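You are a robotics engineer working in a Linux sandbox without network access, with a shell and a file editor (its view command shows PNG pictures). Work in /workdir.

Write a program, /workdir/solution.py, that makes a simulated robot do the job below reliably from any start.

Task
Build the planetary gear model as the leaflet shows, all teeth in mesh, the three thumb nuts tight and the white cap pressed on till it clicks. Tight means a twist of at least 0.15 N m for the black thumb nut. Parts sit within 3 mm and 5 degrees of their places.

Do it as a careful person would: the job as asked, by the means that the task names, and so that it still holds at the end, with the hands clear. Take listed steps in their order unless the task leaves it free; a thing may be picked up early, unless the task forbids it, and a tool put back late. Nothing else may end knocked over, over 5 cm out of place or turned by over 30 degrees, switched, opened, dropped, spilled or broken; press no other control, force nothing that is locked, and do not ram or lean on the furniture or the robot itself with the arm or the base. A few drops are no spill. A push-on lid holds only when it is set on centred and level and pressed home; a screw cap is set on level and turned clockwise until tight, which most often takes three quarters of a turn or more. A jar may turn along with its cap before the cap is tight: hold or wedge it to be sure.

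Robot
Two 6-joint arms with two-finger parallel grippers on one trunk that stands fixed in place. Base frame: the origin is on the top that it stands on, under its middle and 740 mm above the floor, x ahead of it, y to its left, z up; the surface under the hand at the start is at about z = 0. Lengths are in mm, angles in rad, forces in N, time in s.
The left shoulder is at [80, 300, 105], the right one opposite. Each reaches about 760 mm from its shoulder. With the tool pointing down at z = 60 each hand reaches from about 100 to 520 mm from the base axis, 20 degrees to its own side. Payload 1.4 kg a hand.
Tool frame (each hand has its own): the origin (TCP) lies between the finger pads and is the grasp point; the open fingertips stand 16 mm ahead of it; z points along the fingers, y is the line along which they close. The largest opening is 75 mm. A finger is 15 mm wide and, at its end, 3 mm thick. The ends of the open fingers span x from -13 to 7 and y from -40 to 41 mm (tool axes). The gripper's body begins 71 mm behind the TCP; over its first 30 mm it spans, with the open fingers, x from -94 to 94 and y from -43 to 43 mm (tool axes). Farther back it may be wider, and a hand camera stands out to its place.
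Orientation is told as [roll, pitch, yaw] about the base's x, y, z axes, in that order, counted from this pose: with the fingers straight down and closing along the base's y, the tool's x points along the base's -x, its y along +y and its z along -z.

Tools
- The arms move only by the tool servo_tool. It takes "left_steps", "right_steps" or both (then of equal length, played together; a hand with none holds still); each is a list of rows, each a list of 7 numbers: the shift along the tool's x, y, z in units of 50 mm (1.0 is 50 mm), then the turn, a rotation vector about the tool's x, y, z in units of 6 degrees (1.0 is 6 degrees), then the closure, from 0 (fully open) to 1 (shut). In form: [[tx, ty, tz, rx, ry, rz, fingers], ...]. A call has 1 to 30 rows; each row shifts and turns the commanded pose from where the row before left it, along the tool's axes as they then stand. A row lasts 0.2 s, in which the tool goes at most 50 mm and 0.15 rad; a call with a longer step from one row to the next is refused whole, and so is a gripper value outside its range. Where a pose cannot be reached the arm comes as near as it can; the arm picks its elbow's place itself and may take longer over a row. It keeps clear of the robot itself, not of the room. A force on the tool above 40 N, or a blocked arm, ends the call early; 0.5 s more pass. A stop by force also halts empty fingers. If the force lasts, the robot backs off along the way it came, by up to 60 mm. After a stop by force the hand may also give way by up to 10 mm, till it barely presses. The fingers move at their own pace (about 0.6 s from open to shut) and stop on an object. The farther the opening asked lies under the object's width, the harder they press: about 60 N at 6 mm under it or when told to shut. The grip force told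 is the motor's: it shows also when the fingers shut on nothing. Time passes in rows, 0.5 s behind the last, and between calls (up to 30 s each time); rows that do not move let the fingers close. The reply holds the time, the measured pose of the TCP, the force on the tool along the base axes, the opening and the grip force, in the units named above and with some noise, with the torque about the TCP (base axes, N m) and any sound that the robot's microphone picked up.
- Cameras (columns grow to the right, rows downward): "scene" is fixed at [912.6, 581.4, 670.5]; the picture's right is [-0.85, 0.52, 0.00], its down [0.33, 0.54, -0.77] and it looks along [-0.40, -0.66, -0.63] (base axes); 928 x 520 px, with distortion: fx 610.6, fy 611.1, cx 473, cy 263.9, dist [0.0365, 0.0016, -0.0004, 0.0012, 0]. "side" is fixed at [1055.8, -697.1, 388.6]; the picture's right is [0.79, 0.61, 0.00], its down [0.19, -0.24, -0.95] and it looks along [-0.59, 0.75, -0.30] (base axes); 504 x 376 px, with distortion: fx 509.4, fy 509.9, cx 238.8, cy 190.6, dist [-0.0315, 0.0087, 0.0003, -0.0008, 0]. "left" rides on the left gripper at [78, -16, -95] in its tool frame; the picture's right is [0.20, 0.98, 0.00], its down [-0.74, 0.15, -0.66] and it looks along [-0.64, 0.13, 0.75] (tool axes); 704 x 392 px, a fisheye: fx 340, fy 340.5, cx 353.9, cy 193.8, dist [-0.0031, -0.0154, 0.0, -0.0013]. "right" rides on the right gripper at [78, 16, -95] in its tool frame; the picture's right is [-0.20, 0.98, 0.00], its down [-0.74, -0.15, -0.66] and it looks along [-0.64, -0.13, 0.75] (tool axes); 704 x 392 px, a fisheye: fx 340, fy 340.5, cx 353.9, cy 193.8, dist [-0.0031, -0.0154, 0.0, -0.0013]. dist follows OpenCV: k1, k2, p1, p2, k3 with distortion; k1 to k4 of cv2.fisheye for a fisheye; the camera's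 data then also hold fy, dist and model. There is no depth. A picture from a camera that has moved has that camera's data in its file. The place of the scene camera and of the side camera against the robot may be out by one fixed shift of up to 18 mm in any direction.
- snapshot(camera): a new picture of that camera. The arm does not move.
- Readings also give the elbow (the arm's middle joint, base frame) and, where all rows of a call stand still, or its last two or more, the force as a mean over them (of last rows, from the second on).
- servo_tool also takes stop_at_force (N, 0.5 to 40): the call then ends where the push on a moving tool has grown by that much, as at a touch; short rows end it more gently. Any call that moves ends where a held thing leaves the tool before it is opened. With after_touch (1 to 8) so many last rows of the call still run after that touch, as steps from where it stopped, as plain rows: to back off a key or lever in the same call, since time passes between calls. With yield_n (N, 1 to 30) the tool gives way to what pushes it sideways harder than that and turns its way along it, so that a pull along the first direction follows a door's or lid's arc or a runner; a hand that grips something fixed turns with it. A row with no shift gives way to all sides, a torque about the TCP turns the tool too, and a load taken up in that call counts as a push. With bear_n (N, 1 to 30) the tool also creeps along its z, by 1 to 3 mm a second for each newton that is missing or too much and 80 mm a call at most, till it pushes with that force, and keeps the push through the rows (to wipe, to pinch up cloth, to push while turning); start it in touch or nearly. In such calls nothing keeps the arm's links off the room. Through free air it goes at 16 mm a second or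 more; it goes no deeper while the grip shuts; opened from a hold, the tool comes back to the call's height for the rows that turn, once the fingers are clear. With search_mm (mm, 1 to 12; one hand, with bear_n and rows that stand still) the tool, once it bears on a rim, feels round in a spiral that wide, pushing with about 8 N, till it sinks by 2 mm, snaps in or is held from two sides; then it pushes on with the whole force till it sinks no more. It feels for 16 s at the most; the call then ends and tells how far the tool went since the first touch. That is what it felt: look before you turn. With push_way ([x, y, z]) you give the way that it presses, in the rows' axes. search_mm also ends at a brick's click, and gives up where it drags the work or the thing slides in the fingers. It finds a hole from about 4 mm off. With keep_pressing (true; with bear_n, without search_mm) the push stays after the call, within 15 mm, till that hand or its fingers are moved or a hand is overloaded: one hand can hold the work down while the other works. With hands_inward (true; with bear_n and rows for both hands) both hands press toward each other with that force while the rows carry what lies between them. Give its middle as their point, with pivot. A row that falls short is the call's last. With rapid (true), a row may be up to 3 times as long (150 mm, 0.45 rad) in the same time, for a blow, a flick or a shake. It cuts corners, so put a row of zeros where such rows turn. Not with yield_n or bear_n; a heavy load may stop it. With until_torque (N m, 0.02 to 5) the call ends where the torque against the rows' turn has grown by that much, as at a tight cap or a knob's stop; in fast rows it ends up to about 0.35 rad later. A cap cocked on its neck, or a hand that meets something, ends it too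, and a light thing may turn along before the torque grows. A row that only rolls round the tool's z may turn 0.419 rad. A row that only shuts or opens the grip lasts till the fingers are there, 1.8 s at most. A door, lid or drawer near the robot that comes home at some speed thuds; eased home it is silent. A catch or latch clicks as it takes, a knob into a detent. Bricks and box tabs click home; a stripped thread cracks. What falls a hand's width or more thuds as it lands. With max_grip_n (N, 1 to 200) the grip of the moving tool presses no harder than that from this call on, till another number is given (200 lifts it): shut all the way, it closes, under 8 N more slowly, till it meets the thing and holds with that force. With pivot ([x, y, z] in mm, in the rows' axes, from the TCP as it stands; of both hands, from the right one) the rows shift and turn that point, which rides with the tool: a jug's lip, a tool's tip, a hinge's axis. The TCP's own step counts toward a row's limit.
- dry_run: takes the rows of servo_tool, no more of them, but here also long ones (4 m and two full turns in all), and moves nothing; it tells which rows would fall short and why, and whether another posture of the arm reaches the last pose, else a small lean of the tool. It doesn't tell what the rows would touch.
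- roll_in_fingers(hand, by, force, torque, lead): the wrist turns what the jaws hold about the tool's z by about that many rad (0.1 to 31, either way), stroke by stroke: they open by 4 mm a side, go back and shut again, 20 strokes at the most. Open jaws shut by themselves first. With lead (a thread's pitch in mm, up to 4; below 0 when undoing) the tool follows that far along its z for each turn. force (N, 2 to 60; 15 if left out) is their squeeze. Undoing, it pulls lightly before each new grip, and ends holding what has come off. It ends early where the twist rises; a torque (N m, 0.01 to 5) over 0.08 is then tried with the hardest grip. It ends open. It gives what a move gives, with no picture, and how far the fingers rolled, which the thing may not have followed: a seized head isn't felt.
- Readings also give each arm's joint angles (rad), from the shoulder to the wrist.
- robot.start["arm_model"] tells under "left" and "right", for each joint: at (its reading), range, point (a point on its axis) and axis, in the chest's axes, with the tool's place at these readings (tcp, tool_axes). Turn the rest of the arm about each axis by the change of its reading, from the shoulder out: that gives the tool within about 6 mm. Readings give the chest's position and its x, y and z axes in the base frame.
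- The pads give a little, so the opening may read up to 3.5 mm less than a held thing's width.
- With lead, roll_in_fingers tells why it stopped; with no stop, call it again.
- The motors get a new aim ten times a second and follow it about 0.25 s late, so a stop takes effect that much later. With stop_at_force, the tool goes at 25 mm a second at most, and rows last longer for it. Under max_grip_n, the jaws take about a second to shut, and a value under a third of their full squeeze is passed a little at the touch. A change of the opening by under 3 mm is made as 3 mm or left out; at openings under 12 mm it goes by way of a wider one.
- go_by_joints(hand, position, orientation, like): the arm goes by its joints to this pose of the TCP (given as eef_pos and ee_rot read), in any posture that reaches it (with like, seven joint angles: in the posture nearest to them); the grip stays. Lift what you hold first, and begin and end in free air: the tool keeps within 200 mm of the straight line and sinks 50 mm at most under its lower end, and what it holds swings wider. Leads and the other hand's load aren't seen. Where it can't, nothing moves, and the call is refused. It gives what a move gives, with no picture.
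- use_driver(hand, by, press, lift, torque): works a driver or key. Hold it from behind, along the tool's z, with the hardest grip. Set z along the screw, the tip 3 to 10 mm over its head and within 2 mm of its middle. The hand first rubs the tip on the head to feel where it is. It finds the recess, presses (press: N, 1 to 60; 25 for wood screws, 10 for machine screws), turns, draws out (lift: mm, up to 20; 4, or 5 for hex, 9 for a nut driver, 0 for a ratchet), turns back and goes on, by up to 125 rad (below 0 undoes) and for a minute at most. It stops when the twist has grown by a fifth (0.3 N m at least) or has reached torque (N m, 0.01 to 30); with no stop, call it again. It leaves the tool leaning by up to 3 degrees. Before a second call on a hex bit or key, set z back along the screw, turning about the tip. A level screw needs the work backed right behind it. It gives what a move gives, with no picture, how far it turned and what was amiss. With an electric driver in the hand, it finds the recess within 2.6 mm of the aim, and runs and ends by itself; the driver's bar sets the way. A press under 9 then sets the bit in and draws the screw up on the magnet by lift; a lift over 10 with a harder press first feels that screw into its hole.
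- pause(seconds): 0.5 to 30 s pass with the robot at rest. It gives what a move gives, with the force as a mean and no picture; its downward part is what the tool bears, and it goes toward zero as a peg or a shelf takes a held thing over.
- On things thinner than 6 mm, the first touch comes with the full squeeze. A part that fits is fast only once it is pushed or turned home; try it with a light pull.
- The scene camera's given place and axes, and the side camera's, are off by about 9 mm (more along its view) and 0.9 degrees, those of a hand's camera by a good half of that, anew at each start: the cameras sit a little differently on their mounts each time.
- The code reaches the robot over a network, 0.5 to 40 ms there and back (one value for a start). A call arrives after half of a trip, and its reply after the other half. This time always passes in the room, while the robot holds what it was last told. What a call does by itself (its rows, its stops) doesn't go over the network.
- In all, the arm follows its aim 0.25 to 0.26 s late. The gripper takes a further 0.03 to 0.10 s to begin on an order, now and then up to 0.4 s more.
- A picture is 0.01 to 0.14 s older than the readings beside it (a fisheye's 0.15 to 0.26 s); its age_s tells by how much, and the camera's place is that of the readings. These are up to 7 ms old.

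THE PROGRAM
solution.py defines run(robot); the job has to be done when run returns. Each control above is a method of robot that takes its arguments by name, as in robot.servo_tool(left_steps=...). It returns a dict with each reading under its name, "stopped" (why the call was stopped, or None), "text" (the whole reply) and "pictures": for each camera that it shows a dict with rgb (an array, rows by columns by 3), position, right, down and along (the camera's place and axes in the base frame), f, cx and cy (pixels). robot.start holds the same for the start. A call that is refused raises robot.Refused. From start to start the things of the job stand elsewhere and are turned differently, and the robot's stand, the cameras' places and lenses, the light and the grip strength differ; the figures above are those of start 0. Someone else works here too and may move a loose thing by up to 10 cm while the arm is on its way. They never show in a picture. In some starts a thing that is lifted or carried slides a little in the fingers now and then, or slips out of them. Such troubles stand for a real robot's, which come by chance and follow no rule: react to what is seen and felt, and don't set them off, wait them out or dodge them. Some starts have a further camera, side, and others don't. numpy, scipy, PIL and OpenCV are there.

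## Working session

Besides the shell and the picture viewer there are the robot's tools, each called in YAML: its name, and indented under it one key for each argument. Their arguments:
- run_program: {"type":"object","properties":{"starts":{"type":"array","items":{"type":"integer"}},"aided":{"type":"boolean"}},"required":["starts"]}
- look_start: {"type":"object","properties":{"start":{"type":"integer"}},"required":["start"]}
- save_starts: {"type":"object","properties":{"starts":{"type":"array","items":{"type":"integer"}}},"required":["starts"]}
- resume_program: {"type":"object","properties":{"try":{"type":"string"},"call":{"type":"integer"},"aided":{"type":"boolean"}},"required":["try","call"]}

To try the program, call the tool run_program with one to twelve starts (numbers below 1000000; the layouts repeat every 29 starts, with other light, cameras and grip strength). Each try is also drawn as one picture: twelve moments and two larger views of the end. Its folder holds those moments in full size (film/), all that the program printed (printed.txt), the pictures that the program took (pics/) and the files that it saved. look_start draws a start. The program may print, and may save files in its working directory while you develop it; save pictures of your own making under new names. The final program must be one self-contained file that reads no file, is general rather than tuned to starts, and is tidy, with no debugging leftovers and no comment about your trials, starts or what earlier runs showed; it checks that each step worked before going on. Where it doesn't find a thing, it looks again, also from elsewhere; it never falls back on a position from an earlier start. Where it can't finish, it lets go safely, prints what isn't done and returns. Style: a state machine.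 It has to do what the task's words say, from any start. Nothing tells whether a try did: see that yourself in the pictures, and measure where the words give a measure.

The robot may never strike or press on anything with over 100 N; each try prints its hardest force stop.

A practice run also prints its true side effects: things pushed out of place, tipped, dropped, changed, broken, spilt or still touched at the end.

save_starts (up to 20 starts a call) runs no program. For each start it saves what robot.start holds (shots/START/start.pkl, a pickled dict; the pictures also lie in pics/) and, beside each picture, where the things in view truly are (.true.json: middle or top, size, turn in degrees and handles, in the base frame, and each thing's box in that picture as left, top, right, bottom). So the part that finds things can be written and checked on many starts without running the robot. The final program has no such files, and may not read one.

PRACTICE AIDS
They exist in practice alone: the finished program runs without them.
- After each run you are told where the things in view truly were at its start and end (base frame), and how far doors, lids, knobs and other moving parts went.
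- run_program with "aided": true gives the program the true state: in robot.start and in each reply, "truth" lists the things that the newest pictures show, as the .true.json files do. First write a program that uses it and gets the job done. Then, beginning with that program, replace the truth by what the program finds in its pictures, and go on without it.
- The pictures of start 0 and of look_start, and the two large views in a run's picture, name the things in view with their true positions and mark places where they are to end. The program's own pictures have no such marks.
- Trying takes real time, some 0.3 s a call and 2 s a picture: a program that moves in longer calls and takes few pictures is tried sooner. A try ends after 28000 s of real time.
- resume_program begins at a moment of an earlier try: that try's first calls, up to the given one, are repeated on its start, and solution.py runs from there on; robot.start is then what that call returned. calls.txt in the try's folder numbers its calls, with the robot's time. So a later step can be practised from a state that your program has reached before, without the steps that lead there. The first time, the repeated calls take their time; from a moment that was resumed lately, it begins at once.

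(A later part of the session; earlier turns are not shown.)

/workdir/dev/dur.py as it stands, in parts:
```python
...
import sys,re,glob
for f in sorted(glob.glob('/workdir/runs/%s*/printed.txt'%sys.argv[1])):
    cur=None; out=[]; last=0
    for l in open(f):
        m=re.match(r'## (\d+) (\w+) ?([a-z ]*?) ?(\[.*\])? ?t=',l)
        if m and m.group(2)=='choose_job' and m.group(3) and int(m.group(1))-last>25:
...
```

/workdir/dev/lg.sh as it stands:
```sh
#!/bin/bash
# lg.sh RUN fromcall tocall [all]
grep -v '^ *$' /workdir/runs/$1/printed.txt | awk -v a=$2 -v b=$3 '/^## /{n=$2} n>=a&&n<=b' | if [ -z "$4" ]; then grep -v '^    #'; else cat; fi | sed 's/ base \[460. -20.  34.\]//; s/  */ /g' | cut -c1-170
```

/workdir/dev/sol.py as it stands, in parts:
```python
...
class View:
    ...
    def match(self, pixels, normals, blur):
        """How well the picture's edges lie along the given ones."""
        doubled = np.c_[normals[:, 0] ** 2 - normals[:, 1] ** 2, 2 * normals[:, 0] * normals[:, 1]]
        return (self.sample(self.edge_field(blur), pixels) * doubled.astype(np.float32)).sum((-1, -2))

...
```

```bash
cd /workdir/dev; python3 tr.py 025_start24 1040 1152 tip | cut -c1-150 | awk 'NR<48 || NR%4==0' ; grep -n anchor ../runs/025_start24/printed.txt | tail -4
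```

```text
let_go 1039 breakaway [[19.9 56.4 38.  39.7 27.8 23. ]
 [18.6 49.3 35.7 27.9 24.3 17.2]]
1040 2 [-2.1 -1.8 30.9] h-11 l35 dq [ 1  0  0  0  2 23] lag [ -1  -4  -6   1  -3 -24] F [-2  2 -2] w 33.5 
1041 7 [-2.4 -1.8 51.7] h-9 l35 dq [  0   0 -89 105   4  24] lag [  0 -18   4 -12  -4 -24] F [ 0  1 -3] w 33.5 
1044 4 [-1.2 -2.6 87. ] h-8 l35 dq [  -2    0 -140  140    1   27] lag [  2  -9   6  -7  -1 -27] F [-2  3 -2] w 74.9 
1045 0 [-1.1 -2.6 87.2] h-8 l35 dq [ 0  0  0 -1 -1 -7] lag  F [ 2 -2  1] w 74.9 
1046 12 [-87.6 276.6 110.9] h0 l15 dq [-619 -377  342  341 -232 -412] lag [ -3 -11  -6   2  -6 -10] F [-1  0 -2] w 74.9 
1047 7 [-146.1  282.   281. ] h-0 l44 dq [ -17 -509  -86   73  -10  -21] lag [ -6   4 -22  25  -7  -9] F [-2 -3 -4] w 74.9 
1049 3 [-146.1  282.2  281.3] h-0 l45 dq [-3  0 -1  1 -3  0] lag [ -3   4 -20  24  -4  -9] F [-1 -2 -5] w 74.9 
1050 5 [-91.8 279.3 118.2] h-0 l15 dq [ 10 488  84 -56   4   1] lag [  7  15   3 -15   4  10] F [1 1 3] w 74.9 
1051 7 [ -8.3 283.3  47.3] h-0 l30 dq [ -13   72  255 -597   -2  -13] lag [ -3  -4   5 -17  -1  -2] F [1 1 0] w 74.9 
1054 6 [ -5.1 291.8  10.7] h1 l31 dq [ -21   46   96 -150   -2   -1] lag [-1 -3  1 -8 -1 -2] F [-1  0 -1] w 45.9 
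1057 5 [ -5.  291.3   4.4] h1 l31 dq [  2   4  24 -35   2   0] lag [-2  3  0 -6 -3 -1] F [-1  0  0] w 45.9 
1058 2 [ -5.2 291.3  -4.2] h1 l30 dq [-1 24 -1 -7 -2  0] lag [  1 -15  -5   5   2   0] F [ 0  0 -2] w 45.9 
1059 2 [ -5.8 291.3  -6.7] h1 l30 dq [0 6 0 0 0 0] lag [ 0 -9 -5  1  0  0] F [ 1  0 -2] w 45.9 
1060 6 [ -5.6 291.3  -6.6] h1 l30 dq [0 0 0 0 0 0] lag [ 0 -9 -5  1  0  0] F [0 0 0] w 22.7 
1061 4 [ -4.4 291.7   4.8] h1 l30 dq [ -1 -12 -32  44   0   0] lag [  1 -11  -1   1   0   0] F [ 1 -1 -1] w 22.7 
1064 19 [  0.1 -80.6  68.9] h-41 l31 dq [  720   559 -1128   546   -24    10] lag [-1  5 19 -8  1 -7] F [ 3 -3  3] w 22.7 
1067 6 [ -3.9 -77.3  44.3] h-41 l30 dq [  0  -5  96 -60   0   0] lag [  1 -20  -1  -6   0  -5] F [ 7 -6  2] w 22.7 
1070 2 [ -1.3 -79.2  50. ] h-41 l31 dq [  1  -9   0 -11   0 -16] lag [ 0  0 -5  8  0  8] F [ 2 -1  1] w 22.7 
1071 2 [ -1.6 -78.4  49.8] h-41 l31 dq [-1  0  0  3  0  0] lag [ 1 -5 -4 -1  0  0] F [-3  3 -2] w 22.7 
1072 2 [ -2.3 -79.2  49.9] h-42 l31 dq [2 0 0 0 0 0] lag [-1 -5 -5  0  0  0] F [ 0  1 -1] w 22.7 
1075 7 [ -3.1 -78.7  40.1] h-42 l30 dq [ 0 18  2 -1  0  0] lag [ 0 55 -8  2  1  0] F [-7  6  2] w 22.7 
1076 2 [ -3.1 -78.6  41.7] h-42 l30 dq [ 0 -2 -1  2  0  0] lag [ 0 -2 -5 -1  0  1] F [0 1 0] w 22.7 
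1077 2 [ -2.8 -78.2  41.8] h-42 l30 dq [-1  0  0  0 -2  0] lag [ 1 -5 -6  0  2  0] F [-6  6 -4] w 22.7 
1080 12 [ -4.1 -77.   33.7] h-41 l29 dq [ 0 11  7 -2  0  0] lag [ 0 44 43 28  2  0] F [0 0 7] w 22.7 
1081 2 [ -3.  -76.9  35.6] h-41 l29 dq [-1 -2 -2  0  0  0] lag [ 1 -3 -3  1  0  0] F [-7  4 -4] w 22.7 
1082 2 [ -3.2 -77.1  35.8] h-41 l29 dq [ 1  0 -2  2  2  0] lag [-1 -5 -3 -2 -1  0] F [-5  4 -4] w 22.7 
1085 12 [ -3.9 -77.2  34.2] h-41 l30 dq [  1 -23  51 -41   0   2] lag [ 0 39 30 20 10  9] F [ 6 -5 11] w 22.7 
1086 2 [ -2.9 -77.3  35.8] h-41 l30 dq [-2 -1 -3  0 -2 -2] lag [ 2 -4 -2  0  3  2] F [ 0 -1  1] w 22.7 
1087 2 [ -2.7 -77.3  36. ] h-41 l30 dq [ 0  0 -1  1  0  0] lag [ 0 -5 -4  0 -1  0] F [-2  1 -2] w 22.7 
1090 2 [ -2.6 -77.2  36. ] h-41 l30 dq [0 0 0 0 0 0] lag [ 0 -5 -4  0 -1  0] F [0 0 0] w 33.7 
1091 5 [ -3.4 -75.7  32.7] h-41 l34 dq [   5 -103  219 -188   21    7] lag [  1 -15  -1  -7   3   1] F [ 2 -2 -1] w 33.7 
1092 9 [ -0.  -80.5  45.9] h-3 l36 dq [  80  111 -254  238  392  637] lag [ 4  9 -4 12 12 13] F [1 0 1] w 33.7 
1093 2 [  0.1 -79.3  45. ] h-5 l35 dq [ -2   1   0   0  -8 -28] lag [ 3  1 -4 -1  3  8] F [-4  5 -1] w 33.7 
1094 2 [ -0.6 -77.9  37.1] h-5 l34 dq [ -1  21 -12  13   0   0] lag [  1 -19   7  -8  -1   0] F [-4  5 -4] w 33.7 
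1095 2 [ -2.  -79.4  36.6] h-5 l34 dq [  0   0   0   0 -11  -3] lag [ 0 -5 -6  0  7  2] F [-4  4 -3] w 33.7 
1096 9 [ -2.2 -78.6  36. ] h-78 l35 dq [ -151    -6    16    -9  -759 -1232] lag [ -6  -2 -13   9 -10 -20] F [-6  4  0] w 23.0 
1097 9 [ -3.8 -78.8  39.4] h-4 l35 dq [ 156  -34   52  -35  775 1262] lag [  3  14 -16  13  15  15] F [-6  7 -2] w 34.0 
1098 9 [ -2.4 -77.   39.4] h-78 l35 dq [ -159    21   -42    33  -778 -1264] lag [ -7   3 -20  16  -9 -21] F [-9  4 -1] w 22.9 
1099 9 [ -2.6 -78.9  39.1] h-4 l35 dq [ 159  -17   37  -34  781 1262] lag [  3  13 -10  10  11  15] F [-7  9 -3] w 33.8 
1100 9 [ -2.3 -78.2  38.6] h-78 l35 dq [ -157    20   -38    30  -781 -1260] lag [ -6   4 -25  21  -7 -21] F [-7  5  0] w 23.0 
1101 9 [ -2.1 -79.7  35.7] h-3 l35 dq [ 157  -11   34  -32  780 1265] lag [ 4  3  1  5 14 11] F [-4  6 -2] w 34.0 
1102 9 [ -2.2 -79.1  35.6] h-78 l35 dq [ -156    22   -43    35  -780 -1264] lag [ -7  -4  -7   7  -7 -22] F [ 0 -1  0] w 22.9 
1103 9 [ -2.9 -80.1  37.2] h-4 l35 dq [ 158  -29   49  -38  780 1262] lag [ 2  5  0  7 13 12] F [ 2 -1  1] w 33.8 
1104 9 [ -2.2 -78.3  36.9] h-78 l35 dq [ -158    25   -48    40  -780 -1267] lag [ -7  -4  -8   8  -9 -18] F [-5  2  0] w 22.9 
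1105 9 [ -4.9 -77.9  37.1] h-4 l35 dq [ 157  -36   66  -44  778 1267] lag [  2  14 -14   8  14  12] F [-8 10 -4] w 33.8 
1106 9 [ -2.6 -76.1  37.6] h-78 l35 dq [ -160    26   -51    40  -778 -1270] lag [ -7  -3  -8   6  -9 -17] F [-4  3  0] w 23.2 
1110 9 [ -2.4 -78.   35.1] h-78 l35 dq [ -156    28   -52    41  -778 -1262] lag [ -6  -4  -9   7  -6 -23] F [-9  5 -2] w 22.9 
1114 9 [ -1.7 -79.3  35.6] h-78 l35 dq [ -155    22   -43    35  -779 -1260] lag [ -6  -1 -13  11  -7 -19] F [-8  4  0] w 22.9 
1118 9 [ -2.2 -78.9  34.9] h-78 l35 dq [ -157    28   -55    46  -779 -1262] lag [ -7 -13  10  -7  -8 -24] F [-3  1 -1] w 23.0 
1122 9 [ -2.4 -76.9  35.2] h-78 l35 dq [ -159    26   -49    35  -780 -1262] lag [ -6  -8   1   1  -6 -26] F [-2 -1  0] w 22.9 
1126 9 [ -2.5 -77.3  33.5] h-78 l34 dq [ -157    27   -51    41  -775 -1264] lag [ -7 -12   9  -9 -10 -20] F [-6  2  0] w 22.9 
1130 9 [ -1.9 -78.7  36.3] h-78 l35 dq [ -156    25   -47    37  -781 -1269] lag [ -6 -11   5  -4  -7 -14] F [-10   4  -6] w 23.0 
1134 9 [ -2.  -78.2  33.9] h-78 l35 dq [ -157    28   -54    42  -780 -1265] lag [ -6 -15  16 -13  -7 -21] F [ 2 -3  0] w 23.0 
1138 9 [ -2.4 -77.2  32.7] h-78 l35 dq [ -158    21   -39    32  -780 -1271] lag [ -5 -13  11 -11  -5 -17] F [-6  2  0] w 22.9 
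1142 9 [ -2.1 -78.1  34.3] h-78 l34 dq [ -155    20   -40    31  -773 -1265] lag [ -8 -12  10  -9 -12 -20] F [-9  5 -2] w 22.9 
1146 9 [ -2.2 -76.9  36.4] h-78 l35 dq [ -160    22   -48    36  -778 -1269] lag [ -7 -17  24 -17  -7 -20] F [ 0 -1  0] w 23.0 
1150 9 [ -1.9 -80.2  32.9] h-78 l34 dq [ -153    31   -60    49  -777 -1260] lag [ -7 -23  29 -23 -10 -22] F [-4  1 -1] w 23.0 
617:   anchor left False [-1.11 -0.14 -0.15 -0.07 -1.96 -0.01] dt 0.7
628:   anchor left False [ 3.57 -0.01  0.68 -0.31  0.14 -2.01] dt 0.7
709:   anchor left False [ 0.12  0.13 -1.23  0.65 -0.03 -0.03] dt 0.7
720:   anchor left False [ 0.04 -0.44  0.41 -1.35 -0.98 -7.06] dt 0.7
```

```bash
cd /workdir; bash dev/lg.sh 025_start25 560 800 | cut -c1-150 | head -80
```

```text
## 563 carry_part planet gear [-45. 0.] t=753 real=1256
 => 566 off [-0.91 1.81 60.29] tip [-0.05 -0.14] yaw 0.2 F [2. 2.4 1.2] w 49.2 TRUE [0. 2.] z 59.6 yaw 80.0 tilt 0
## 566 line_up planet gear [-45. 0.] t=757 real=1264
 => 569 off [ 0.19 0.61 51.14] tip [-0.02 -0.19] yaw 0.2 F [1.3 1.3 0.7] w 49.2 TRUE [1. 1.] z 50.6 yaw 77.0 tilt 0
 settle True 1 [ 0.22 -0.13 -7.33] [ 0.83 -1.02 -0.16] q2 1.57
## 570 pass_gate planet gear [-45. 0.] t=760 real=1271
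 => 575 off [-1.46 -1.01 26.63] tip [2.31 2.08] yaw 0.2 F [-0.9 -0.7 -0.4] w 49.2 TRUE [ 0. -1.] z 23.6 yaw 77.0 tilt 3
## 575 line_up planet gear [-45. 0.] t=765 real=1280
 settle True 5 [-0.14 0.2 -3.81] [ 0.91 -1.17 1.02] q2 1.62
 => 582 off [ 1.6 -1.38 22.8 ] tip [0.91 0.68] yaw -1.2 F [ 0.6 -0.2 -0.8] w 49.2 TRUE [ 3. -1.] z 21.6 yaw 76.0 tilt 1
 settle True 4 [-0.36 -0.26 -4.31] [ 1.14 -1.05 0.98] q2 1.62
 => 588 off [ 0.51 1.35 23.36] tip [0.55 0.73] yaw -0.9 F [-0.5 0.1 -0.7] w 49.2 TRUE [2. 2.] z 22.6 yaw 76.0 tilt 1
 settle False 12 [-0.49 -0.91 -5.53] [ 1.01 -0.99 0.9 ] q2 1.62
 => 602 off [ 1.21 0.95 24.71] tip [0.51 0.5 ] yaw -0.9 F [ 0.3 -0.4 -0.4] w 49.2 TRUE [3. 1.] z 23.6 yaw 76.0 tilt 1
## 602 pass_gate planet gear [-45. 0.] t=788 real=1317
 => 607 off [ 2.08 1.24 20.32] tip [0.74 0.88] yaw -0.9 F [-2.7 -1.1 -0.5] w 49.2 TRUE [4. 2.] z 19.6 yaw 76.0 tilt 1
 => 612 off [ 1.75 1.05 18.96] tip [-2.14 -0.02] yaw -0.6 F [-1.2 -0.4 -0.3] w 49.2 TRUE [3. 1.] z 16.6 yaw 77.0 tilt 2
## 612 line_up planet gear [-45. 0.] t=799 real=1374
 settle True 2 [ 0.4 0.16 -2.57] [-0.46 1.02 -0.68] q2 1.60
 => 616 off [ 1.16 -1.45 21.75] tip [-1.41 -0.67] yaw 0.4 F [-2.2 -2.2 -2.2] w 49.2 TRUE [ 3. -1.] z 19.6 yaw 74.0 tilt 2
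 settle True 1 [ 0.16 0.16 -4.76] [-0.88 0.85 -0.5 ] q2 1.60
 => 619 off [ 0.36 0.13 23.82] tip [-1.32 -1.23] yaw 0.6 F [ 0.5 -0.8 -2. ] w 49.2 TRUE [ 2. -0.] z 21.6 yaw 74.0 tilt 2
## 619 pass_gate planet gear [-45. 0.] t=804 real=1387
 => 624 off [ 0.8 -0.04 19.42] tip [-1.16 -0.7 ] yaw 0.6 F [0.8 0.4 0. ] w 49.2 TRUE [ 2. -0.] z 17.6 yaw 74.0 tilt 1
 => 629 off [-0.15 -0.13 16.56] tip [-6.58 -0.97] yaw 1.1 F [-0.3 -1.4 -1.2] w 49.2 TRUE [ 1. -0.] z 11.6 yaw 75.0 tilt 7
## 629 line_up planet gear [-45. 0.] t=815 real=1444
 settle False 12 [-0.63 1.53 -8.85] [-0.42 0.46 0.67] q2 1.47
 => 643 off [ 1.66 -0.23 19.22] tip [-1.79 -1.25] yaw -0.5 F [-1. 0.1 0.5] w 49.2 TRUE [ 2. -0.] z 17.6 yaw 73.0 tilt 2 base [461. -20. 34.]
 settle False 12 [ 0.25 -0.63 -9.44] [0.57 0.24 0.64] q2 1.43
 => 657 off [ 1.89 0.55 19.39] tip [-1.48 -0.31] yaw -0.8 F [-2.2 -2.4 -1.6] w 49.2 TRUE [2. 1.] z 17.6 yaw 73.0 tilt 2 base [461. -20. 34.]
 settle False 12 [-1.18 -0.32 -9.44] [ 0.92 -0.82 1.08] q2 1.38
 => 671 off [ 2.57 1.67 19.35] tip [-1.03 -0.01] yaw -0.9 F [-0.1 1.2 1. ] w 49.2 TRUE [3. 2.] z 17.6 yaw 73.0 tilt 1 base [461. -20. 34.]
 settle False 12 [-0.59 -1.5 -9.17] [ 1.31 -1. 0.78] q2 1.34
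 => 685 off [ 2.41 1.96 19.26] tip [-1.18 0.37] yaw -0.6 F [-1. -0.1 0.9] w 49.2 TRUE [3. 2.] z 17.6 yaw 73.0 tilt 1 base [461. -20. 34.]
## 685 pass_gate planet gear [-45. 0.] t=864 real=1724
 => 690 off [ 2.39 1.89 18.73] tip [-2.69 0.33] yaw -0.4 F [-0.8 0. 0.1] w 49.2 TRUE [3. 2.] z 16.6 yaw 73.0 tilt 3 base [461. -20. 34.]
 => 695 off [ 2.19 1.65 16.98] tip [-6.45 0.27] yaw 0.2 F [-0.7 -0.7 -0.6] w 49.2 TRUE [2. 2.] z 12.6 yaw 74.0 tilt 7 base [461. -20. 34.]
## 695 line_up planet gear [-45. 0.] t=875 real=1787
 settle False 12 [-1.03 -0.03 -7.56] [-0.73 1.09 -0.33] q2 1.26
 => 709 off [ 3.22 0.76 17.53] tip [-5.26 -1.68] yaw 0.7 F [2. 1.2 1.6] w 49.2 TRUE [3. 1.] z 13.6 yaw 74.0 tilt 6 base [461. -20. 34.]
 settle False 12 [ 0.76 0.36 -7.68] [-0.74 0.91 -0.13] q2 1.17
 => 723 off [ 1.67 -0.12 17.57] tip [-5.06 -1.67] yaw 0.4 F [-1.9 -0.7 -0.6] w 49.2 TRUE [ 1. -0.] z 13.6 yaw 74.0 tilt 6 base [461. -20. 34.]
 settle False 12 [ 0.14 0.64 -7.27] [-0.51 0.09 0.92] q2 1.03
 => 737 off [ 0.98 1.24 17.72] tip [-4.39 -0.9 ] yaw -0.7 F [1.9 1.6 1.5] w 49.2 TRUE [1. 1.] z 13.6 yaw 73.0 tilt 5 base [461. -20. 34.]
## 737 pass_gate planet gear [-45. 0.] t=911 real=1982
 => 742 off [ 1.43 1.28 17.66] tip [-4.87 -0.87] yaw -0.7 F [-3.5 -3. -2.4] w 49.2 TRUE [1. 2.] z 13.6 yaw 73.0 tilt 5 base [461. -20. 34.]
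 => 747 off [ 0.1 0.72 14.9 ] tip [-11.24 -0.76] yaw -0.1 F [-1. -0.9 -0.1] w 48.8 TRUE [-1. 1.] z 6.6 yaw 75.0 tilt 13 base [461. -20. 34.]
## 747 line_up planet gear [-45. 0.] t=922 real=2059
 settle False 12 [ 0.88 0.81 -8.08] [-0.64 0.41 1.13] q2 0.60
 => 761 off [ 2.59 0.55 18.86] tip [-4.24 -1.82] yaw -0.4 F [-7.5 -4.6 -2.5] w 48.8 TRUE [2. 1.] z 14.6 yaw 73.0 tilt 6 base [461. -20. 34.]
 [762] stopped in row 2 (right hand): the force on the tool passed its limit at 40 N (the readings are from after the stop); the commanded pose is now
line_up: the right arm was stopped: stopped in row 2 (right hand): the force on the tool passed its limit at 40 N (the readings are from after the sto
## 762 recover planet gear [-45. 0.] t=936 real=2121
## 764 carry_part planet gear [-45. 0.] t=938 real=2130
 anchor right False [ 1.74 -0.14 0.92 -11. 2.08 -0.02] dt 0.7
 => 769 off [-8.64 -2.83 58.16] tip [-10.75 -7.05] yaw 1.4 F [1. 1.1 0.3] w 48.8 TRUE [-14. -3.] z 46.6 yaw 85.0 tilt 15 base [478. -14. 34.]
## 769 line_up planet gear [-45. 0.] t=943 real=2141
line_up: the right arm cannot reach [389. 6. 96.]
## 769 recover planet gear [-45. 0.] t=943 real=2141
 settle True 2 [-1.1 -1.21 -6.32] [ 0.37 -1.04 0.1 ] q2 1.41
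## 777 find_part planet gear [-45. 0.] t=955 real=2158
## 780 take_part planet gear [-45. 0.] t=959 real=2162
 settle True 1 [-0.89 0.15 0.1 ] [ 0.21 -0.84 0.3 ] q2 2.29
## 789 carry_part planet gear [-45. 0.] t=970 real=2173
 => 792 off [-19.06 -5.76 61.55] tip [-0.13 -0.47] yaw 2.9 F [1.6 1.4 2.6] w 49.2 TRUE [-19. -3.] z 60.6 yaw 80.0 tilt 0 base [478. -14. 34.]
## 792 line_up planet gear [-45. 0.] t=974 real=2180
 => 795 off [-2.15 2.24 51.78] tip [ 0.2 -0.27] yaw 0.3 F [ 0.3 -0.8 0.2] w 49.2 TRUE [-1. 4.] z 50.6 yaw 76.0 tilt 0 base [478. -14. 34.]
 settle True 1 [-0.12 -0.75 -7.66] [ 0.58 -0.94 0.31] q2 1.46
## 796 pass_gate planet gear [-45. 0.] t=978 real=2187
 => 801 off [-0.17 -1.58 24.87] tip [2. 1.78] yaw -0.5 F [0.3 1.2 0.5] w 49.2 TRUE [1. 1.] z 22.6 yaw 75.0 tilt 3 base [478. -14. 34.]
```

```bash
cd /workdir; bash dev/lg.sh 025_start31 480 1200 | grep -v settle | cut -c1-140 | grep -v '^##.*\(line_up\|pass_gate\)' | head -90
```

```text
## 481 let_go planet gear [22.5 38.97] t=617 real=1057
 => 485 released TRUE [-0.5 1.03] z 2.6 yaw 127.0 tilt 0 base [461. -20. 34.]
## 485 choose_job planet gear [22.5 38.97] t=621 real=1063
## 485 find_part planet gear [-45. 0.] t=621 real=1063
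## 488 take_part planet gear [-45. 0.] t=626 real=1067
## 499 carry_part planet gear [-45. 0.] t=638 real=1082
 => 502 off [-0.12 1.57 61.33] tip [-0.49 -0.43] yaw 0.9 F [1.5 1.2 2.1] w 49.1 TRUE [0. 2.] z 59.6 yaw 81.0 tilt 1 base [461. -20. 34.]
 => 505 off [ 0.32 -1.69 51.25] tip [-0.41 0. ] yaw 0.1 F [-3.1 -3. -1.9] w 49.5 TRUE [ 1. -1.] z 49.6 yaw 79.0 tilt 1 base [461. -20. 34.]
 => 511 off [-0.94 -2.04 28.83] tip [1.59 1.45] yaw -0.5 F [-0.1 0.6 -1.2] w 49.5 TRUE [ 0. -1.] z 26.6 yaw 78.0 tilt 2 base [461. -20. 34.]
 => 525 off [ 5.32 5.84 33.6 ] tip [-1.12 -0.72] yaw -0.6 F [-1.6 -1.5 -0.2] w 49.1 TRUE [6. 6.] z 32.6 yaw 78.0 tilt 1 base [461. -20. 34.]
 => 539 off [ 5.75 5.97 33.61] tip [-1.29 -0.63] yaw -0.0 F [-1.1 -1.2 -0.9] w 49.1 TRUE [6. 6.] z 31.6 yaw 78.0 tilt 1 base [461. -20. 34.]
 => 553 off [ 7.74 5.08 33.87] tip [-2.07 -1.14] yaw -0.7 F [-1.3 -0.6 -0.4] w 49.1 TRUE [8. 5.] z 31.6 yaw 78.0 tilt 2 base [461. -20. 34.]
 => 567 off [ 6.33 5.62 33.64] tip [-1.47 -0.66] yaw -0.6 F [ 4.4 3.9 -0.1] w 49.1 TRUE [7. 6.] z 31.6 yaw 78.0 tilt 1 base [461. -20. 34.]
 => 572 off [ 8.61 6.47 33.19] tip [0.25 0.07] yaw -0.4 F [ 0.9 0.7 -0.3] w 49.5 TRUE [9. 7.] z 32.6 yaw 78.0 tilt 0 base [461. -20. 34.]
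 => 577 off [ 8.42 6.57 33.19] tip [0.22 0.44] yaw -0.0 F [ 1. 0.8 -1.4] w 49.5 TRUE [9. 7.] z 32.6 yaw 78.0 tilt 1 base [461. -20. 34.]
 => 591 off [ 6.6 5.93 33.56] tip [-1.84 -1.05] yaw -0.6 F [ 0. -0.2 -0.5] w 49.5 TRUE [7. 6.] z 31.6 yaw 78.0 tilt 2 base [461. -20. 34.]
 => 605 off [ 6.33 4.02 33.3 ] tip [-0.85 -0.38] yaw -0.9 F [2. 3.2 1.5] w 49.5 TRUE [6. 4.] z 32.6 yaw 78.0 tilt 1 base [461. -20. 34.]
 => 619 off [ 6.6 5.14 33.48] tip [-1.64 -0.78] yaw -0.7 F [-2.5 -3.2 -1.1] w 49.5 TRUE [7. 5.] z 31.6 yaw 78.0 tilt 2 base [461. -20. 34.]
 => 633 off [ 5.23 4.27 33.35] tip [-1.35 -0.46] yaw -0.5 F [-0.5 -0.3 -1.1] w 49.5 TRUE [5. 5.] z 31.6 yaw 79.0 tilt 1 base [461. -20. 34.]
 => 638 off [ 9.01 6.27 33.09] tip [ 0.14 -0.46] yaw -0.3 F [-0.3 -0.2 -0.9] w 49.5 TRUE [9. 7.] z 32.6 yaw 79.0 tilt 0 base [461. -20. 34.]
 => 643 off [ 8.8 6.16 33.07] tip [ 0.42 -0.13] yaw -0.0 F [-1.3 -0.6 -1.1] w 49.5 TRUE [9. 7.] z 32.6 yaw 79.0 tilt 0 base [461. -20. 34.]
 => 657 off [ 7.01 5.12 33.36] tip [-1.72 -1.07] yaw 1.2 F [ 1.3 0.4 -0.3] w 49.5 TRUE [7. 5.] z 31.6 yaw 80.0 tilt 2 base [461. -20. 34.]
 => 671 off [ 6.6 5.83 33.29] tip [-1.34 -0.68] yaw 1.4 F [-0.9 -0.4 0.3] w 49.5 TRUE [7. 6.] z 31.6 yaw 81.0 tilt 1 base [461. -20. 34.]
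 => 685 off [ 7.71 5.21 33.38] tip [-1.6 -1.11] yaw 1.0 F [1.3 0.2 0.7] w 49.5 TRUE [8. 5.] z 31.6 yaw 80.0 tilt 2 base [461. -20. 34.]
 => 699 off [ 7.35 5.13 33.25] tip [-0.9 -0.53] yaw 1.1 F [-4. -2.9 -2.3] w 49.5 TRUE [8. 5.] z 32.6 yaw 80.0 tilt 1 base [461. -20. 34.]
 => 704 off [ 8.91 6.14 33.18] tip [-0.61 -0.37] yaw 1.1 F [-1.5 -2. -1.4] w 49.5 TRUE [9. 6.] z 32.6 yaw 80.0 tilt 1 base [461. -20. 34.]
 => 709 off [ 8.87 6.11 33.13] tip [-0.42 -0.24] yaw 1.5 F [2.5 0.4 0.4] w 49.5 TRUE [9. 6.] z 32.6 yaw 80.0 tilt 0 base [461. -20. 34.]
 => 723 off [ 7.79 6.1 33.38] tip [-1.38 -0.91] yaw -3.4 F [-2.2 -2.1 -1. ] w 49.5 TRUE [8. 6.] z 31.6 yaw 75.0 tilt 2 base [461. -20. 34.]
 => 737 off [ 7.84 4.5 33.44] tip [-1.83 -1.48] yaw -3.5 F [1.6 2.5 0.6] w 49.5 TRUE [8. 5.] z 31.6 yaw 75.0 tilt 2 base [461. -20. 34.]
 => 751 off [ 8.14 4.36 33.39] tip [-1.81 -1.21] yaw -3.4 F [1.9 2.4 1.9] w 49.5 TRUE [8. 5.] z 31.6 yaw 75.0 tilt 2 base [461. -20. 34.]
 => 765 off [ 6.39 3.81 33.28] tip [-1.65 -0.78] yaw -3.1 F [-0.3 -2. -0.2] w 49.5 TRUE [6. 4.] z 31.6 yaw 75.0 tilt 2 base [461. -20. 34.]
 => 770 off [ 9.85 5.22 33.28] tip [-1.8 -0.31] yaw -3.2 F [0.9 0.9 0.7] w 49.5 TRUE [10. 6.] z 31.6 yaw 75.0 tilt 2 base [461. -20. 34.]
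 => 775 off [ 9.88 5.27 33.32] tip [-1.5 -0.54] yaw -3.2 F [-1.6 -1.8 -1.2] w 49.5 TRUE [10. 6.] z 31.6 yaw 75.0 tilt 2 base [461. -20. 34.]
 => 789 off [ 7.01 4.34 33.25] tip [-1.48 -1. ] yaw -1.3 F [4. 4.8 3. ] w 49.5 TRUE [7. 4.] z 31.6 yaw 78.0 tilt 2 base [461. -19. 34.]
 => 803 off [ 7.23 3.71 33.17] tip [-1.1 -0.4] yaw -0.6 F [-1.5 -0.2 -0.4] w 49.5 TRUE [7. 3.] z 32.6 yaw 78.0 tilt 1 base [461. -19. 34.]
 => 817 off [ 7.23 3.61 33.17] tip [-1.24 -0.57] yaw -1.2 F [-0.1 0.9 -0.1] w 49.5 TRUE [7. 3.] z 31.6 yaw 78.0 tilt 1 base [461. -19. 34.]
 => 831 off [ 8.51 5.37 33.44] tip [-2.25 -0.99] yaw -0.9 F [ 0.5 0.6 -0.7] w 49.5 TRUE [8. 5.] z 31.6 yaw 78.0 tilt 2 base [461. -19. 34.]
 => 836 off [ 9.77 5.83 33.36] tip [-2.31 -0.37] yaw -1.2 F [-0.1 -0.6 -0.8] w 49.5 TRUE [9. 5.] z 31.6 yaw 78.0 tilt 2 base [461. -19. 34.]
 => 841 off [ 9.55 5.91 33.37] tip [-2.12 -0.33] yaw -1.1 F [ 1.2 -0.9 -1.1] w 49.5 TRUE [9. 6.] z 31.6 yaw 78.0 tilt 2 base [461. -19. 34.]
 => 855 off [ 6.18 4.42 33.03] tip [-0.67 -0.1 ] yaw -1.1 F [ 1.2 1.7 -1. ] w 49.5 TRUE [6. 4.] z 32.6 yaw 78.0 tilt 1 base [461. -19. 34.]
 => 869 off [ 7.66 4.48 33.25] tip [-1.37 -0.86] yaw -1.2 F [1. 1.6 2. ] w 49.5 TRUE [8. 4.] z 31.6 yaw 77.0 tilt 2 base [461. -19. 34.]
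 => 883 off [ 9.17 5.14 33.35] tip [-1.67 -1.32] yaw -1.3 F [ 2.8 2.9 -1.1] w 49.1 TRUE [9. 5.] z 31.6 yaw 77.0 tilt 2 base [461. -19. 34.]
 => 897 off [ 9.36 5.87 33.35] tip [-1.75 -1.07] yaw -1.1 F [1.3 1.5 1.5] w 49.1 TRUE [9. 5.] z 31.6 yaw 77.0 tilt 2 base [461. -19. 34.]
 => 902 off [ 9.39 5.88 33.28] tip [-1.67 -0.54] yaw -1.0 F [-0.2 -0.2 -1. ] w 49.1 TRUE [9. 5.] z 31.6 yaw 77.0 tilt 2 base [461. -19. 34.]
 => 907 off [ 9.46 5.94 33.25] tip [-1.62 -0.54] yaw -1.3 F [ 1. 0.5 -0.8] w 49.1 TRUE [9. 6.] z 31.6 yaw 78.0 tilt 2 base [461. -19. 34.]
 => 921 off [ 5.22 5.54 33.15] tip [-1.56 -0.44] yaw -0.7 F [ 0.3 0.2 -0.6] w 49.1 TRUE [5. 5.] z 31.6 yaw 78.0 tilt 1 base [461. -19. 34.]
 => 935 off [ 7.02 5.57 33.05] tip [-0.98 -0.56] yaw -1.3 F [ 0.7 0.5 -0.1] w 49.1 TRUE [7. 5.] z 31.6 yaw 77.0 tilt 1 base [461. -19. 34.]
 => 949 off [ 7.94 4.71 33.24] tip [-1.71 -0.87] yaw -1.3 F [-2.6 -2.2 -0.3] w 49.1 TRUE [8. 4.] z 31.6 yaw 78.0 tilt 2 base [461. -19. 34.]
 => 963 off [ 6.28 6.39 33.29] tip [-2.01 -0.99] yaw -0.9 F [-1.8 -2. -1.4] w 49.1 TRUE [6. 6.] z 31.6 yaw 78.0 tilt 2 base [461. -19. 34.]
 => 968 off [ 8.43 7.17 33.39] tip [-2.52 -0.07] yaw -1.3 F [ 1.3 -0.1 0.4] w 49.1 TRUE [9. 7.] z 31.6 yaw 77.0 tilt 2 base [461. -19. 34.]
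 => 973 off [ 8.53 7.18 33.39] tip [-2.55 0.1 ] yaw -1.4 F [-0.3 -1.2 -0.6] w 49.1 TRUE [9. 7.] z 31.6 yaw 77.0 tilt 2 base [461. -19. 34.]
 => 987 off [ 5.7 4.84 33.11] tip [-0.8 -1.13] yaw -0.9 F [ 2.5 3.6 -0.9] w 49.1 TRUE [6. 4.] z 31.6 yaw 78.0 tilt 1 base [461. -19. 34.]
 => 1001 off [ 7.87 4.59 33.31] tip [-2.17 -0.94] yaw -1.2 F [-1.5 -0.6 1.1] w 49.1 TRUE [8. 4.] z 31.6 yaw 77.0 tilt 2 base [461. -19. 34.]
 => 1015 off [ 7.27 4.61 33.37] tip [-1.8 -1.35] yaw -0.8 F [ 2.3 1.1 -0.3] w 49.1 TRUE [8. 4.] z 31.6 yaw 78.0 tilt 2 base [461. -19. 34.]
 => 1029 off [ 7.14 4.82 33.32] tip [-1.92 -1.03] yaw -0.9 F [4.2 5.2 2.2] w 49.1 TRUE [8. 4.] z 31.6 yaw 78.0 tilt 2 base [461. -19. 34.]
 => 1034 off [ 9.15 5.98 33.41] tip [-2.25 -0.83] yaw -1.0 F [1.3 1.5 0.4] w 49.1 TRUE [9. 6.] z 31.6 yaw 78.0 tilt 2 base [461. -19. 34.]
 => 1039 off [ 9.13 6. 33.45] tip [-2.26 -0.93] yaw -0.9 F [ 1.2 -0.1 0.1] w 49.1 TRUE [9. 6.] z 31.6 yaw 78.0 tilt 2 base [461. -19. 34.]
pass_gate: the planet gear does not go on
## 1039 recover planet gear [-45. 0.] t=1134 real=3322
## 1041 carry_part planet gear [-45. 0.] t=1136 real=3329
 => 1044 off [-4.37 3.18 58.2 ] tip [-0.21 0.17] yaw 0.3 F [ 0.1 0.5 -0.1] w 49.1 TRUE [-4. 3.] z 57.6 yaw 83.0 tilt 0 base [461. -19. 34.]
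 => 1047 off [-0.48 0.82 50.58] tip [-0.18 -0.05] yaw 0.7 F [ 1.3 -0.4 0.1] w 49.1 TRUE [ 0. -0.] z 49.6 yaw 79.0 tilt 0 base [461. -19. 34.
 => 1050 off [-1.1 0.51 37.47] tip [0.85 0.83] yaw 0.3 F [ 3. 4.3 -1.8] w 49.1 TRUE [ 0. -0.] z 36.6 yaw 79.0 tilt 1 base [461. -19. 34.]
 => 1053 off [ 2.68 3.69 32.32] tip [-0.49 -0.65] yaw 0.4 F [2.5 3. 1.2] w 49.1 TRUE [3. 3.] z 31.6 yaw 79.0 tilt 1 base [461. -19. 34.]
 => 1066 off [ 1.78 -0.36 25.39] tip [0.26 0.13] yaw -1.8 F [2.8 1.4 0. ] w 49.1 TRUE [ 3. -1.] z 24.6 yaw 77.0 tilt 1 base [461. -19. 34.]
 => 1071 off [ 0.74 1.47 25.63] tip [0.25 0.22] yaw -0.8 F [1. 0. 0.] w 49.1 TRUE [2. 1.] z 24.6 yaw 77.0 tilt 1 base [461. -19. 34.]
 => 1076 off [ 2.33 1.92 19.9 ] tip [0.46 0.6 ] yaw -0.8 F [ 1.8 -0.5 -1.1] w 49.1 TRUE [3. 2.] z 19.6 yaw 77.0 tilt 1 base [461. -19. 34.]
 => 1081 off [ 2.45 2.02 19.71] tip [0.29 0.55] yaw -0.7 F [ 1.5 -0.1 0.1] w 49.1 TRUE [3. 2.] z 18.6 yaw 77.0 tilt 1 base [461. -19. 34.]
 => 1091 off [-0.81 0.61 22.86] tip [-0.04 0.11] yaw -0.9 F [ 1. -0.2 -1.7] w 49.1 TRUE [ 0. -0.] z 22.6 yaw 86.0 tilt 0 base [461. -19. 34.
 => 1097 off [ 0.24 0.61 23.71] tip [-0.48 0.26] yaw -0.7 F [1.1 1.6 0.2] w 49.1 TRUE [1. 1.] z 23.6 yaw 86.0 tilt 0 base [461. -19. 34.]
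 => 1102 off [ 1.03 1.14 19.77] tip [-0.37 0.41] yaw -0.5 F [-0.2 0.1 -0.4] w 49.1 TRUE [2. 1.] z 19.6 yaw 86.0 tilt 0 base [461. -19. 34.]
 => 1107 off [ 0.6 1.82 19.3 ] tip [-0.57 0.34] yaw -0.6 F [ 0.5 1.1 -0.4] w 49.1 TRUE [2. 2.] z 18.6 yaw 87.0 tilt 1 base [461. -19. 34.]
 => 1112 off [ 0.25 0.57 22.78] tip [-0.38 -1.2 ] yaw 3.6 F [ 0. 0.6 -0.6] w 49.1 TRUE [ 1. -0.] z 21.6 yaw 84.0 tilt 1 base [461. -19. 34.]
 => 1117 off [ 0.8 0.53 13.46] tip [ 0.1 -0.49] yaw 3.8 F [-0.8 -1. 1.4] w 49.1 TRUE [ 2. -0.] z 12.6 yaw 84.0 tilt 1 base [461. -19. 34.]
 => 1121 off [ 2.4 0.95 14.83] tip [-0.45 -1.02] yaw 1.6 F [0.3 0.4 0.5] w 49.1 TRUE [2. 1.] z 14.6 yaw 81.0 tilt 1 base [461. -19. 34.]
 => 1126 off [ 1.67 0.48 14.13] tip [-0.22 -1.17] yaw 1.0 F [1.6 0.2 0.1] w 49.1 TRUE [ 1. -0.] z 13.6 yaw 81.0 tilt 1 base [461. -19. 34.]
 => 1134 off [ 0.7 0.47 13.91] tip [ 0.03 -1.12] yaw 1.1 F [-1.3 -1.8 0.3] w 49.1 TRUE [ 0. -0.] z 12.6 yaw 81.0 tilt 1 base [461. -19. 34.]
 => 1139 off [ 2. 1.04 12.3 ] tip [-0.2 -1.07] yaw 1.2 F [-0.7 -0.3 -0.8] w 49.1 TRUE [1. 1.] z 11.6 yaw 81.0 tilt 1 base [461. -19. 34.]
 => 1144 off [ 1.82 0.52 11.28] tip [-0.04 -0.88] yaw 1.2 F [-0.7 -1.7 -0.3] w 49.1 TRUE [ 1. -0.] z 10.6 yaw 81.0 tilt 1 base [461. -19. 34
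 => 1148 off [ 0.4 0.79 14.23] tip [ 0.1 -1.14] yaw 0.3 F [-0.4 0. 0.3] w 49.1 TRUE [-1. -0.] z 13.6 yaw 81.0 tilt 1 base [461. -19. 34.]
 => 1153 off [1.93 0.69 8.48] tip [ 0.34 -0.51] yaw -0.1 F [-0.4 -0.8 -1.2] w 49.1 TRUE [ 1. -0.] z 7.6 yaw 81.0 tilt 1 base [461. -19. 34.]
## 1153 push_home planet gear [-45. 0.] t=1238 real=3651
 => 1158 off [-2.56 -0.01 2.84] tip [-0.05 -0.75] yaw -0.2 F [0. 0.7 1.5] w 49.1 TRUE [ 0. -0.] z 2.6 yaw 81.0 tilt 1 base [461. -20. 34.]
## 1158 let_go planet gear [-45. 0.] t=1244 real=3670
 => 1162 released TRUE [ 0. -0.] z 2.6 yaw 81.0 tilt 0 base [461. -20. 34.]
let_go: the planet gear does not sit at its place
## 1162 recover planet gear [-45. 0.] t=1248 real=3675
## 1166 find_part planet gear [-45. 0.] t=1252 real=3678
## 1169 take_part planet gear [-45. 0.] t=1255 real=3681
 => 1178 off [-2.73 -0.21 3.16] tip [ 0.05 -0.48] yaw 0.3 F [-0.9 -1.3 0. ] w 49.5 TRUE [ 0. -0.] z 2.6 yaw 81.0 tilt 0 base [461. -20. 34.]
```

```bash
cd /workdir; cat > dev/bias.py <<'E'
"""bias.py PREFIX : measured minus true offsets by job"""
import sys,re,glob,collections
import numpy as np
np.set_printoptions(precision=1,suppress=True,linewidth=200)
H=collections.defaultdict(lambda:collections.defaultdict(list))
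for f in sorted(glob.glob('/workdir/runs/%s*/printed.txt'%sys.argv[1])):
    for l in open(f):
        m=re.match(r'## (\d+) (\w+) ?([a-z ]*?) ?(\[.*\])? ?t=',l)
        if m: st,part=m.group(2),(m.group(3)[:6]+re.sub(r'\s+',' ',m.group(4) or ''))
        m=re.match(r'\s+=> \d+ off \[\s*(\S+)\s+(\S+)\s+(\S+?)\s*\].*TRUE \[\s*(\S+)\s+(\S+?)\s*\] z (\S+) yaw \S+ tilt (\d+)',l)
        if m and int(m.group(7))<=1:
            v=np.array(m.groups()[:6],float); H[part][f.split('/')[3][-2:]].append(v[:3]-v[3:])
for p,d in H.items():
    if len(sys.argv)>2 and sys.argv[2] not in p: continue
    M=np.array([np.median(v,0) for v in d.values()]); A=np.vstack(list(d.values()))
    print('%-22s n=%3d mean of runs %s sd between %s sd all %s'%(p,len(A),M.mean(0),M.std(0),A.std(0)))
    if len(sys.argv)>2: print('     ',' '.join('%s%s'%(k,np.median(v,0)) for k,v in d.items()))
E
python3 dev/bias.py 025; echo; python3 dev/bias.py 022 planet; python3 dev/bias.py 025 planet
```

```text
bearin[-45. 0.]        n= 39 mean of runs [-0.5 -0.3  1. ] sd between [0.1 0.1 0.2] sd all [0.2 0.3 0.3]
bearin[ 22.5 -38.97]   n= 28 mean of runs [-0.6 -0.3  0.4] sd between [0.3 0.2 0.2] sd all [0.4 0.3 0.3]
bearin[0 0]            n= 44 mean of runs [-0.8 -0.4  0.8] sd between [0.5 0.1 0.2] sd all [0.6 0.3 0.4]
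bearin[22.5 38.97]     n= 31 mean of runs [-0.7  0.1  0.3] sd between [0.4 0.2 0.4] sd all [0.5 0.3 0.4]
sun ge[0 0]            n= 26 mean of runs [-0.2  0.1  0.6] sd between [0.3 0.2 0.3] sd all [0.5 0.3 0.3]
planet[ 22.5 -38.97]   n= 58 mean of runs [ 0.1 -0.1  0.7] sd between [0.5 0.5 0.2] sd all [0.6 0.6 0.4]
planet[22.5 38.97]     n= 40 mean of runs [-0.3 -0.3  0.4] sd between [0.5 0.5 0.2] sd all [0.7 0.7 0.4]
planet[-45. 0.]        n=101 mean of runs [-0.7 -0.1  0.9] sd between [0.4 0.3 0.2] sd all [1.6 0.7 0.4]
ring g[0 0]            n= 42 mean of runs [-0.2  0.2  0.6] sd between [0.5 0.4 0.4] sd all [0.7 0.4 0.8]
carrie[0 0]            n=106 mean of runs [10.6 -0.4  0.8] sd between [0.5 0.4 0.4] sd all [0.7 0.5 0.6]
thumb [-45. 0.]        n= 40 mean of runs [-0.3 -0.   0.3] sd between [0.5 0.5 0.4] sd all [0.6 0.6 0.4]
thumb [22.5 38.97]     n= 45 mean of runs [-0.4  0.1  0.1] sd between [0.9 0.5 0.3] sd all [0.8 0.5 0.5]
thumb [ 22.5 -38.97]   n= 47 mean of runs [ 0.3 -0.  -0.1] sd between [0.9 0.6 0.3] sd all [0.9 0.6 0.4]
hand w[0 0]            n= 19 mean of runs [ 0.2 -0.3  0.4] sd between [0.2 0.3 0.1] sd all [0.4 0.4 0.4]
white [0 0]            n= 28 mean of runs [-0.4 -0.2  0. ] sd between [0.4 0.4 0.3] sd all [0.5 0.5 0.5]

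planet[ 22.5 -38.97]   n= 89 mean of runs [ 0.4 -0.1  0.5] sd between [0.2 0.3 0.2] sd all [0.4 0.5 0.4]
      16[ 0.6 -0.1  0.7] 17[0.4 0.2 0.5] 18[ 0.6 -0.1  0.2] 19[ 0.2 -0.5  0.6] 20[ 0.5 -0.3  0.4] 21[0.1 0.1 0.6] 22[0.4 0.3 0.5] 23[ 0.5 -0.2  0.7]
planet[22.5 38.97]     n= 44 mean of runs [ 0.  -0.1  0.4] sd between [0.4 0.4 0.4] sd all [0.4 0.5 0.5]
      16[-0.3  0.3  0.9] 17[ 0.5 -0.   1. ] 18[-0.5 -0.4 -0.1] 19[ 0.  -0.3  0.6] 20[-0.1 -0.8  0.6] 21[-0.   0.3  0.1] 22[ 0.1  0.4 -0. ] 23[ 0.6 -0.   0.3]
planet[-45. 0.]        n=126 mean of runs [-0.3 -0.1  0.9] sd between [0.5 0.5 0.2] sd all [0.6 0.5 0.4]
      16[0.4 0.6 1.1] 17[ 0.2 -0.1  0.8] 18[-0.6 -1.1  1.2] 19[-0.7 -0.1  0.8] 20[-0.5  0.1  0.8] 21[-0.6 -0.5  1.2] 22[0.4 0.3 0.9] 23[-0.7 -0.3  0.6]
planet[ 22.5 -38.97]   n= 58 mean of runs [ 0.1 -0.1  0.7] sd between [0.5 0.5 0.2] sd all [0.6 0.6 0.4]
      24[ 0.6 -0.2  0.6] 25[-0.   0.2  0.9] 26[-0.7 -0.4  1. ] 27[-0.6  0.1  0.5] 28[0.5 0.  0.5] 29[0.9 1.  0.6] 30[ 0.1 -0.7  0.8] 31[ 0.3 -0.5  0.7]
planet[22.5 38.97]     n= 40 mean of runs [-0.3 -0.3  0.4] sd between [0.5 0.5 0.2] sd all [0.7 0.7 0.4]
      24[ 0.3 -0.4  0.6] 25[-0.2 -0.8  0.2] 26[-1.  -0.2  0.3] 27[-1.3 -0.5  0.8] 28[-0.4  0.1  0.4] 29[-0.1  0.8  0.4] 30[ 0.1 -0.7  0.2] 31[-0.  -0.7  0.6]
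planet[-45. 0.]        n=101 mean of runs [-0.7 -0.1  0.9] sd between [0.4 0.3 0.2] sd all [1.6 0.7 0.4]
      24[-0.8 -0.4  0.8] 25[-1.1 -0.4  1. ] 26[-1.  -0.3  1.1] 27[-0.7  0.   0.8] 28[-0.7  0.4  1.2] 29[-0.9  0.3  0.7] 30[ 0.2 -0.3  0.6] 31[-0.4  0.1  0.7]
```

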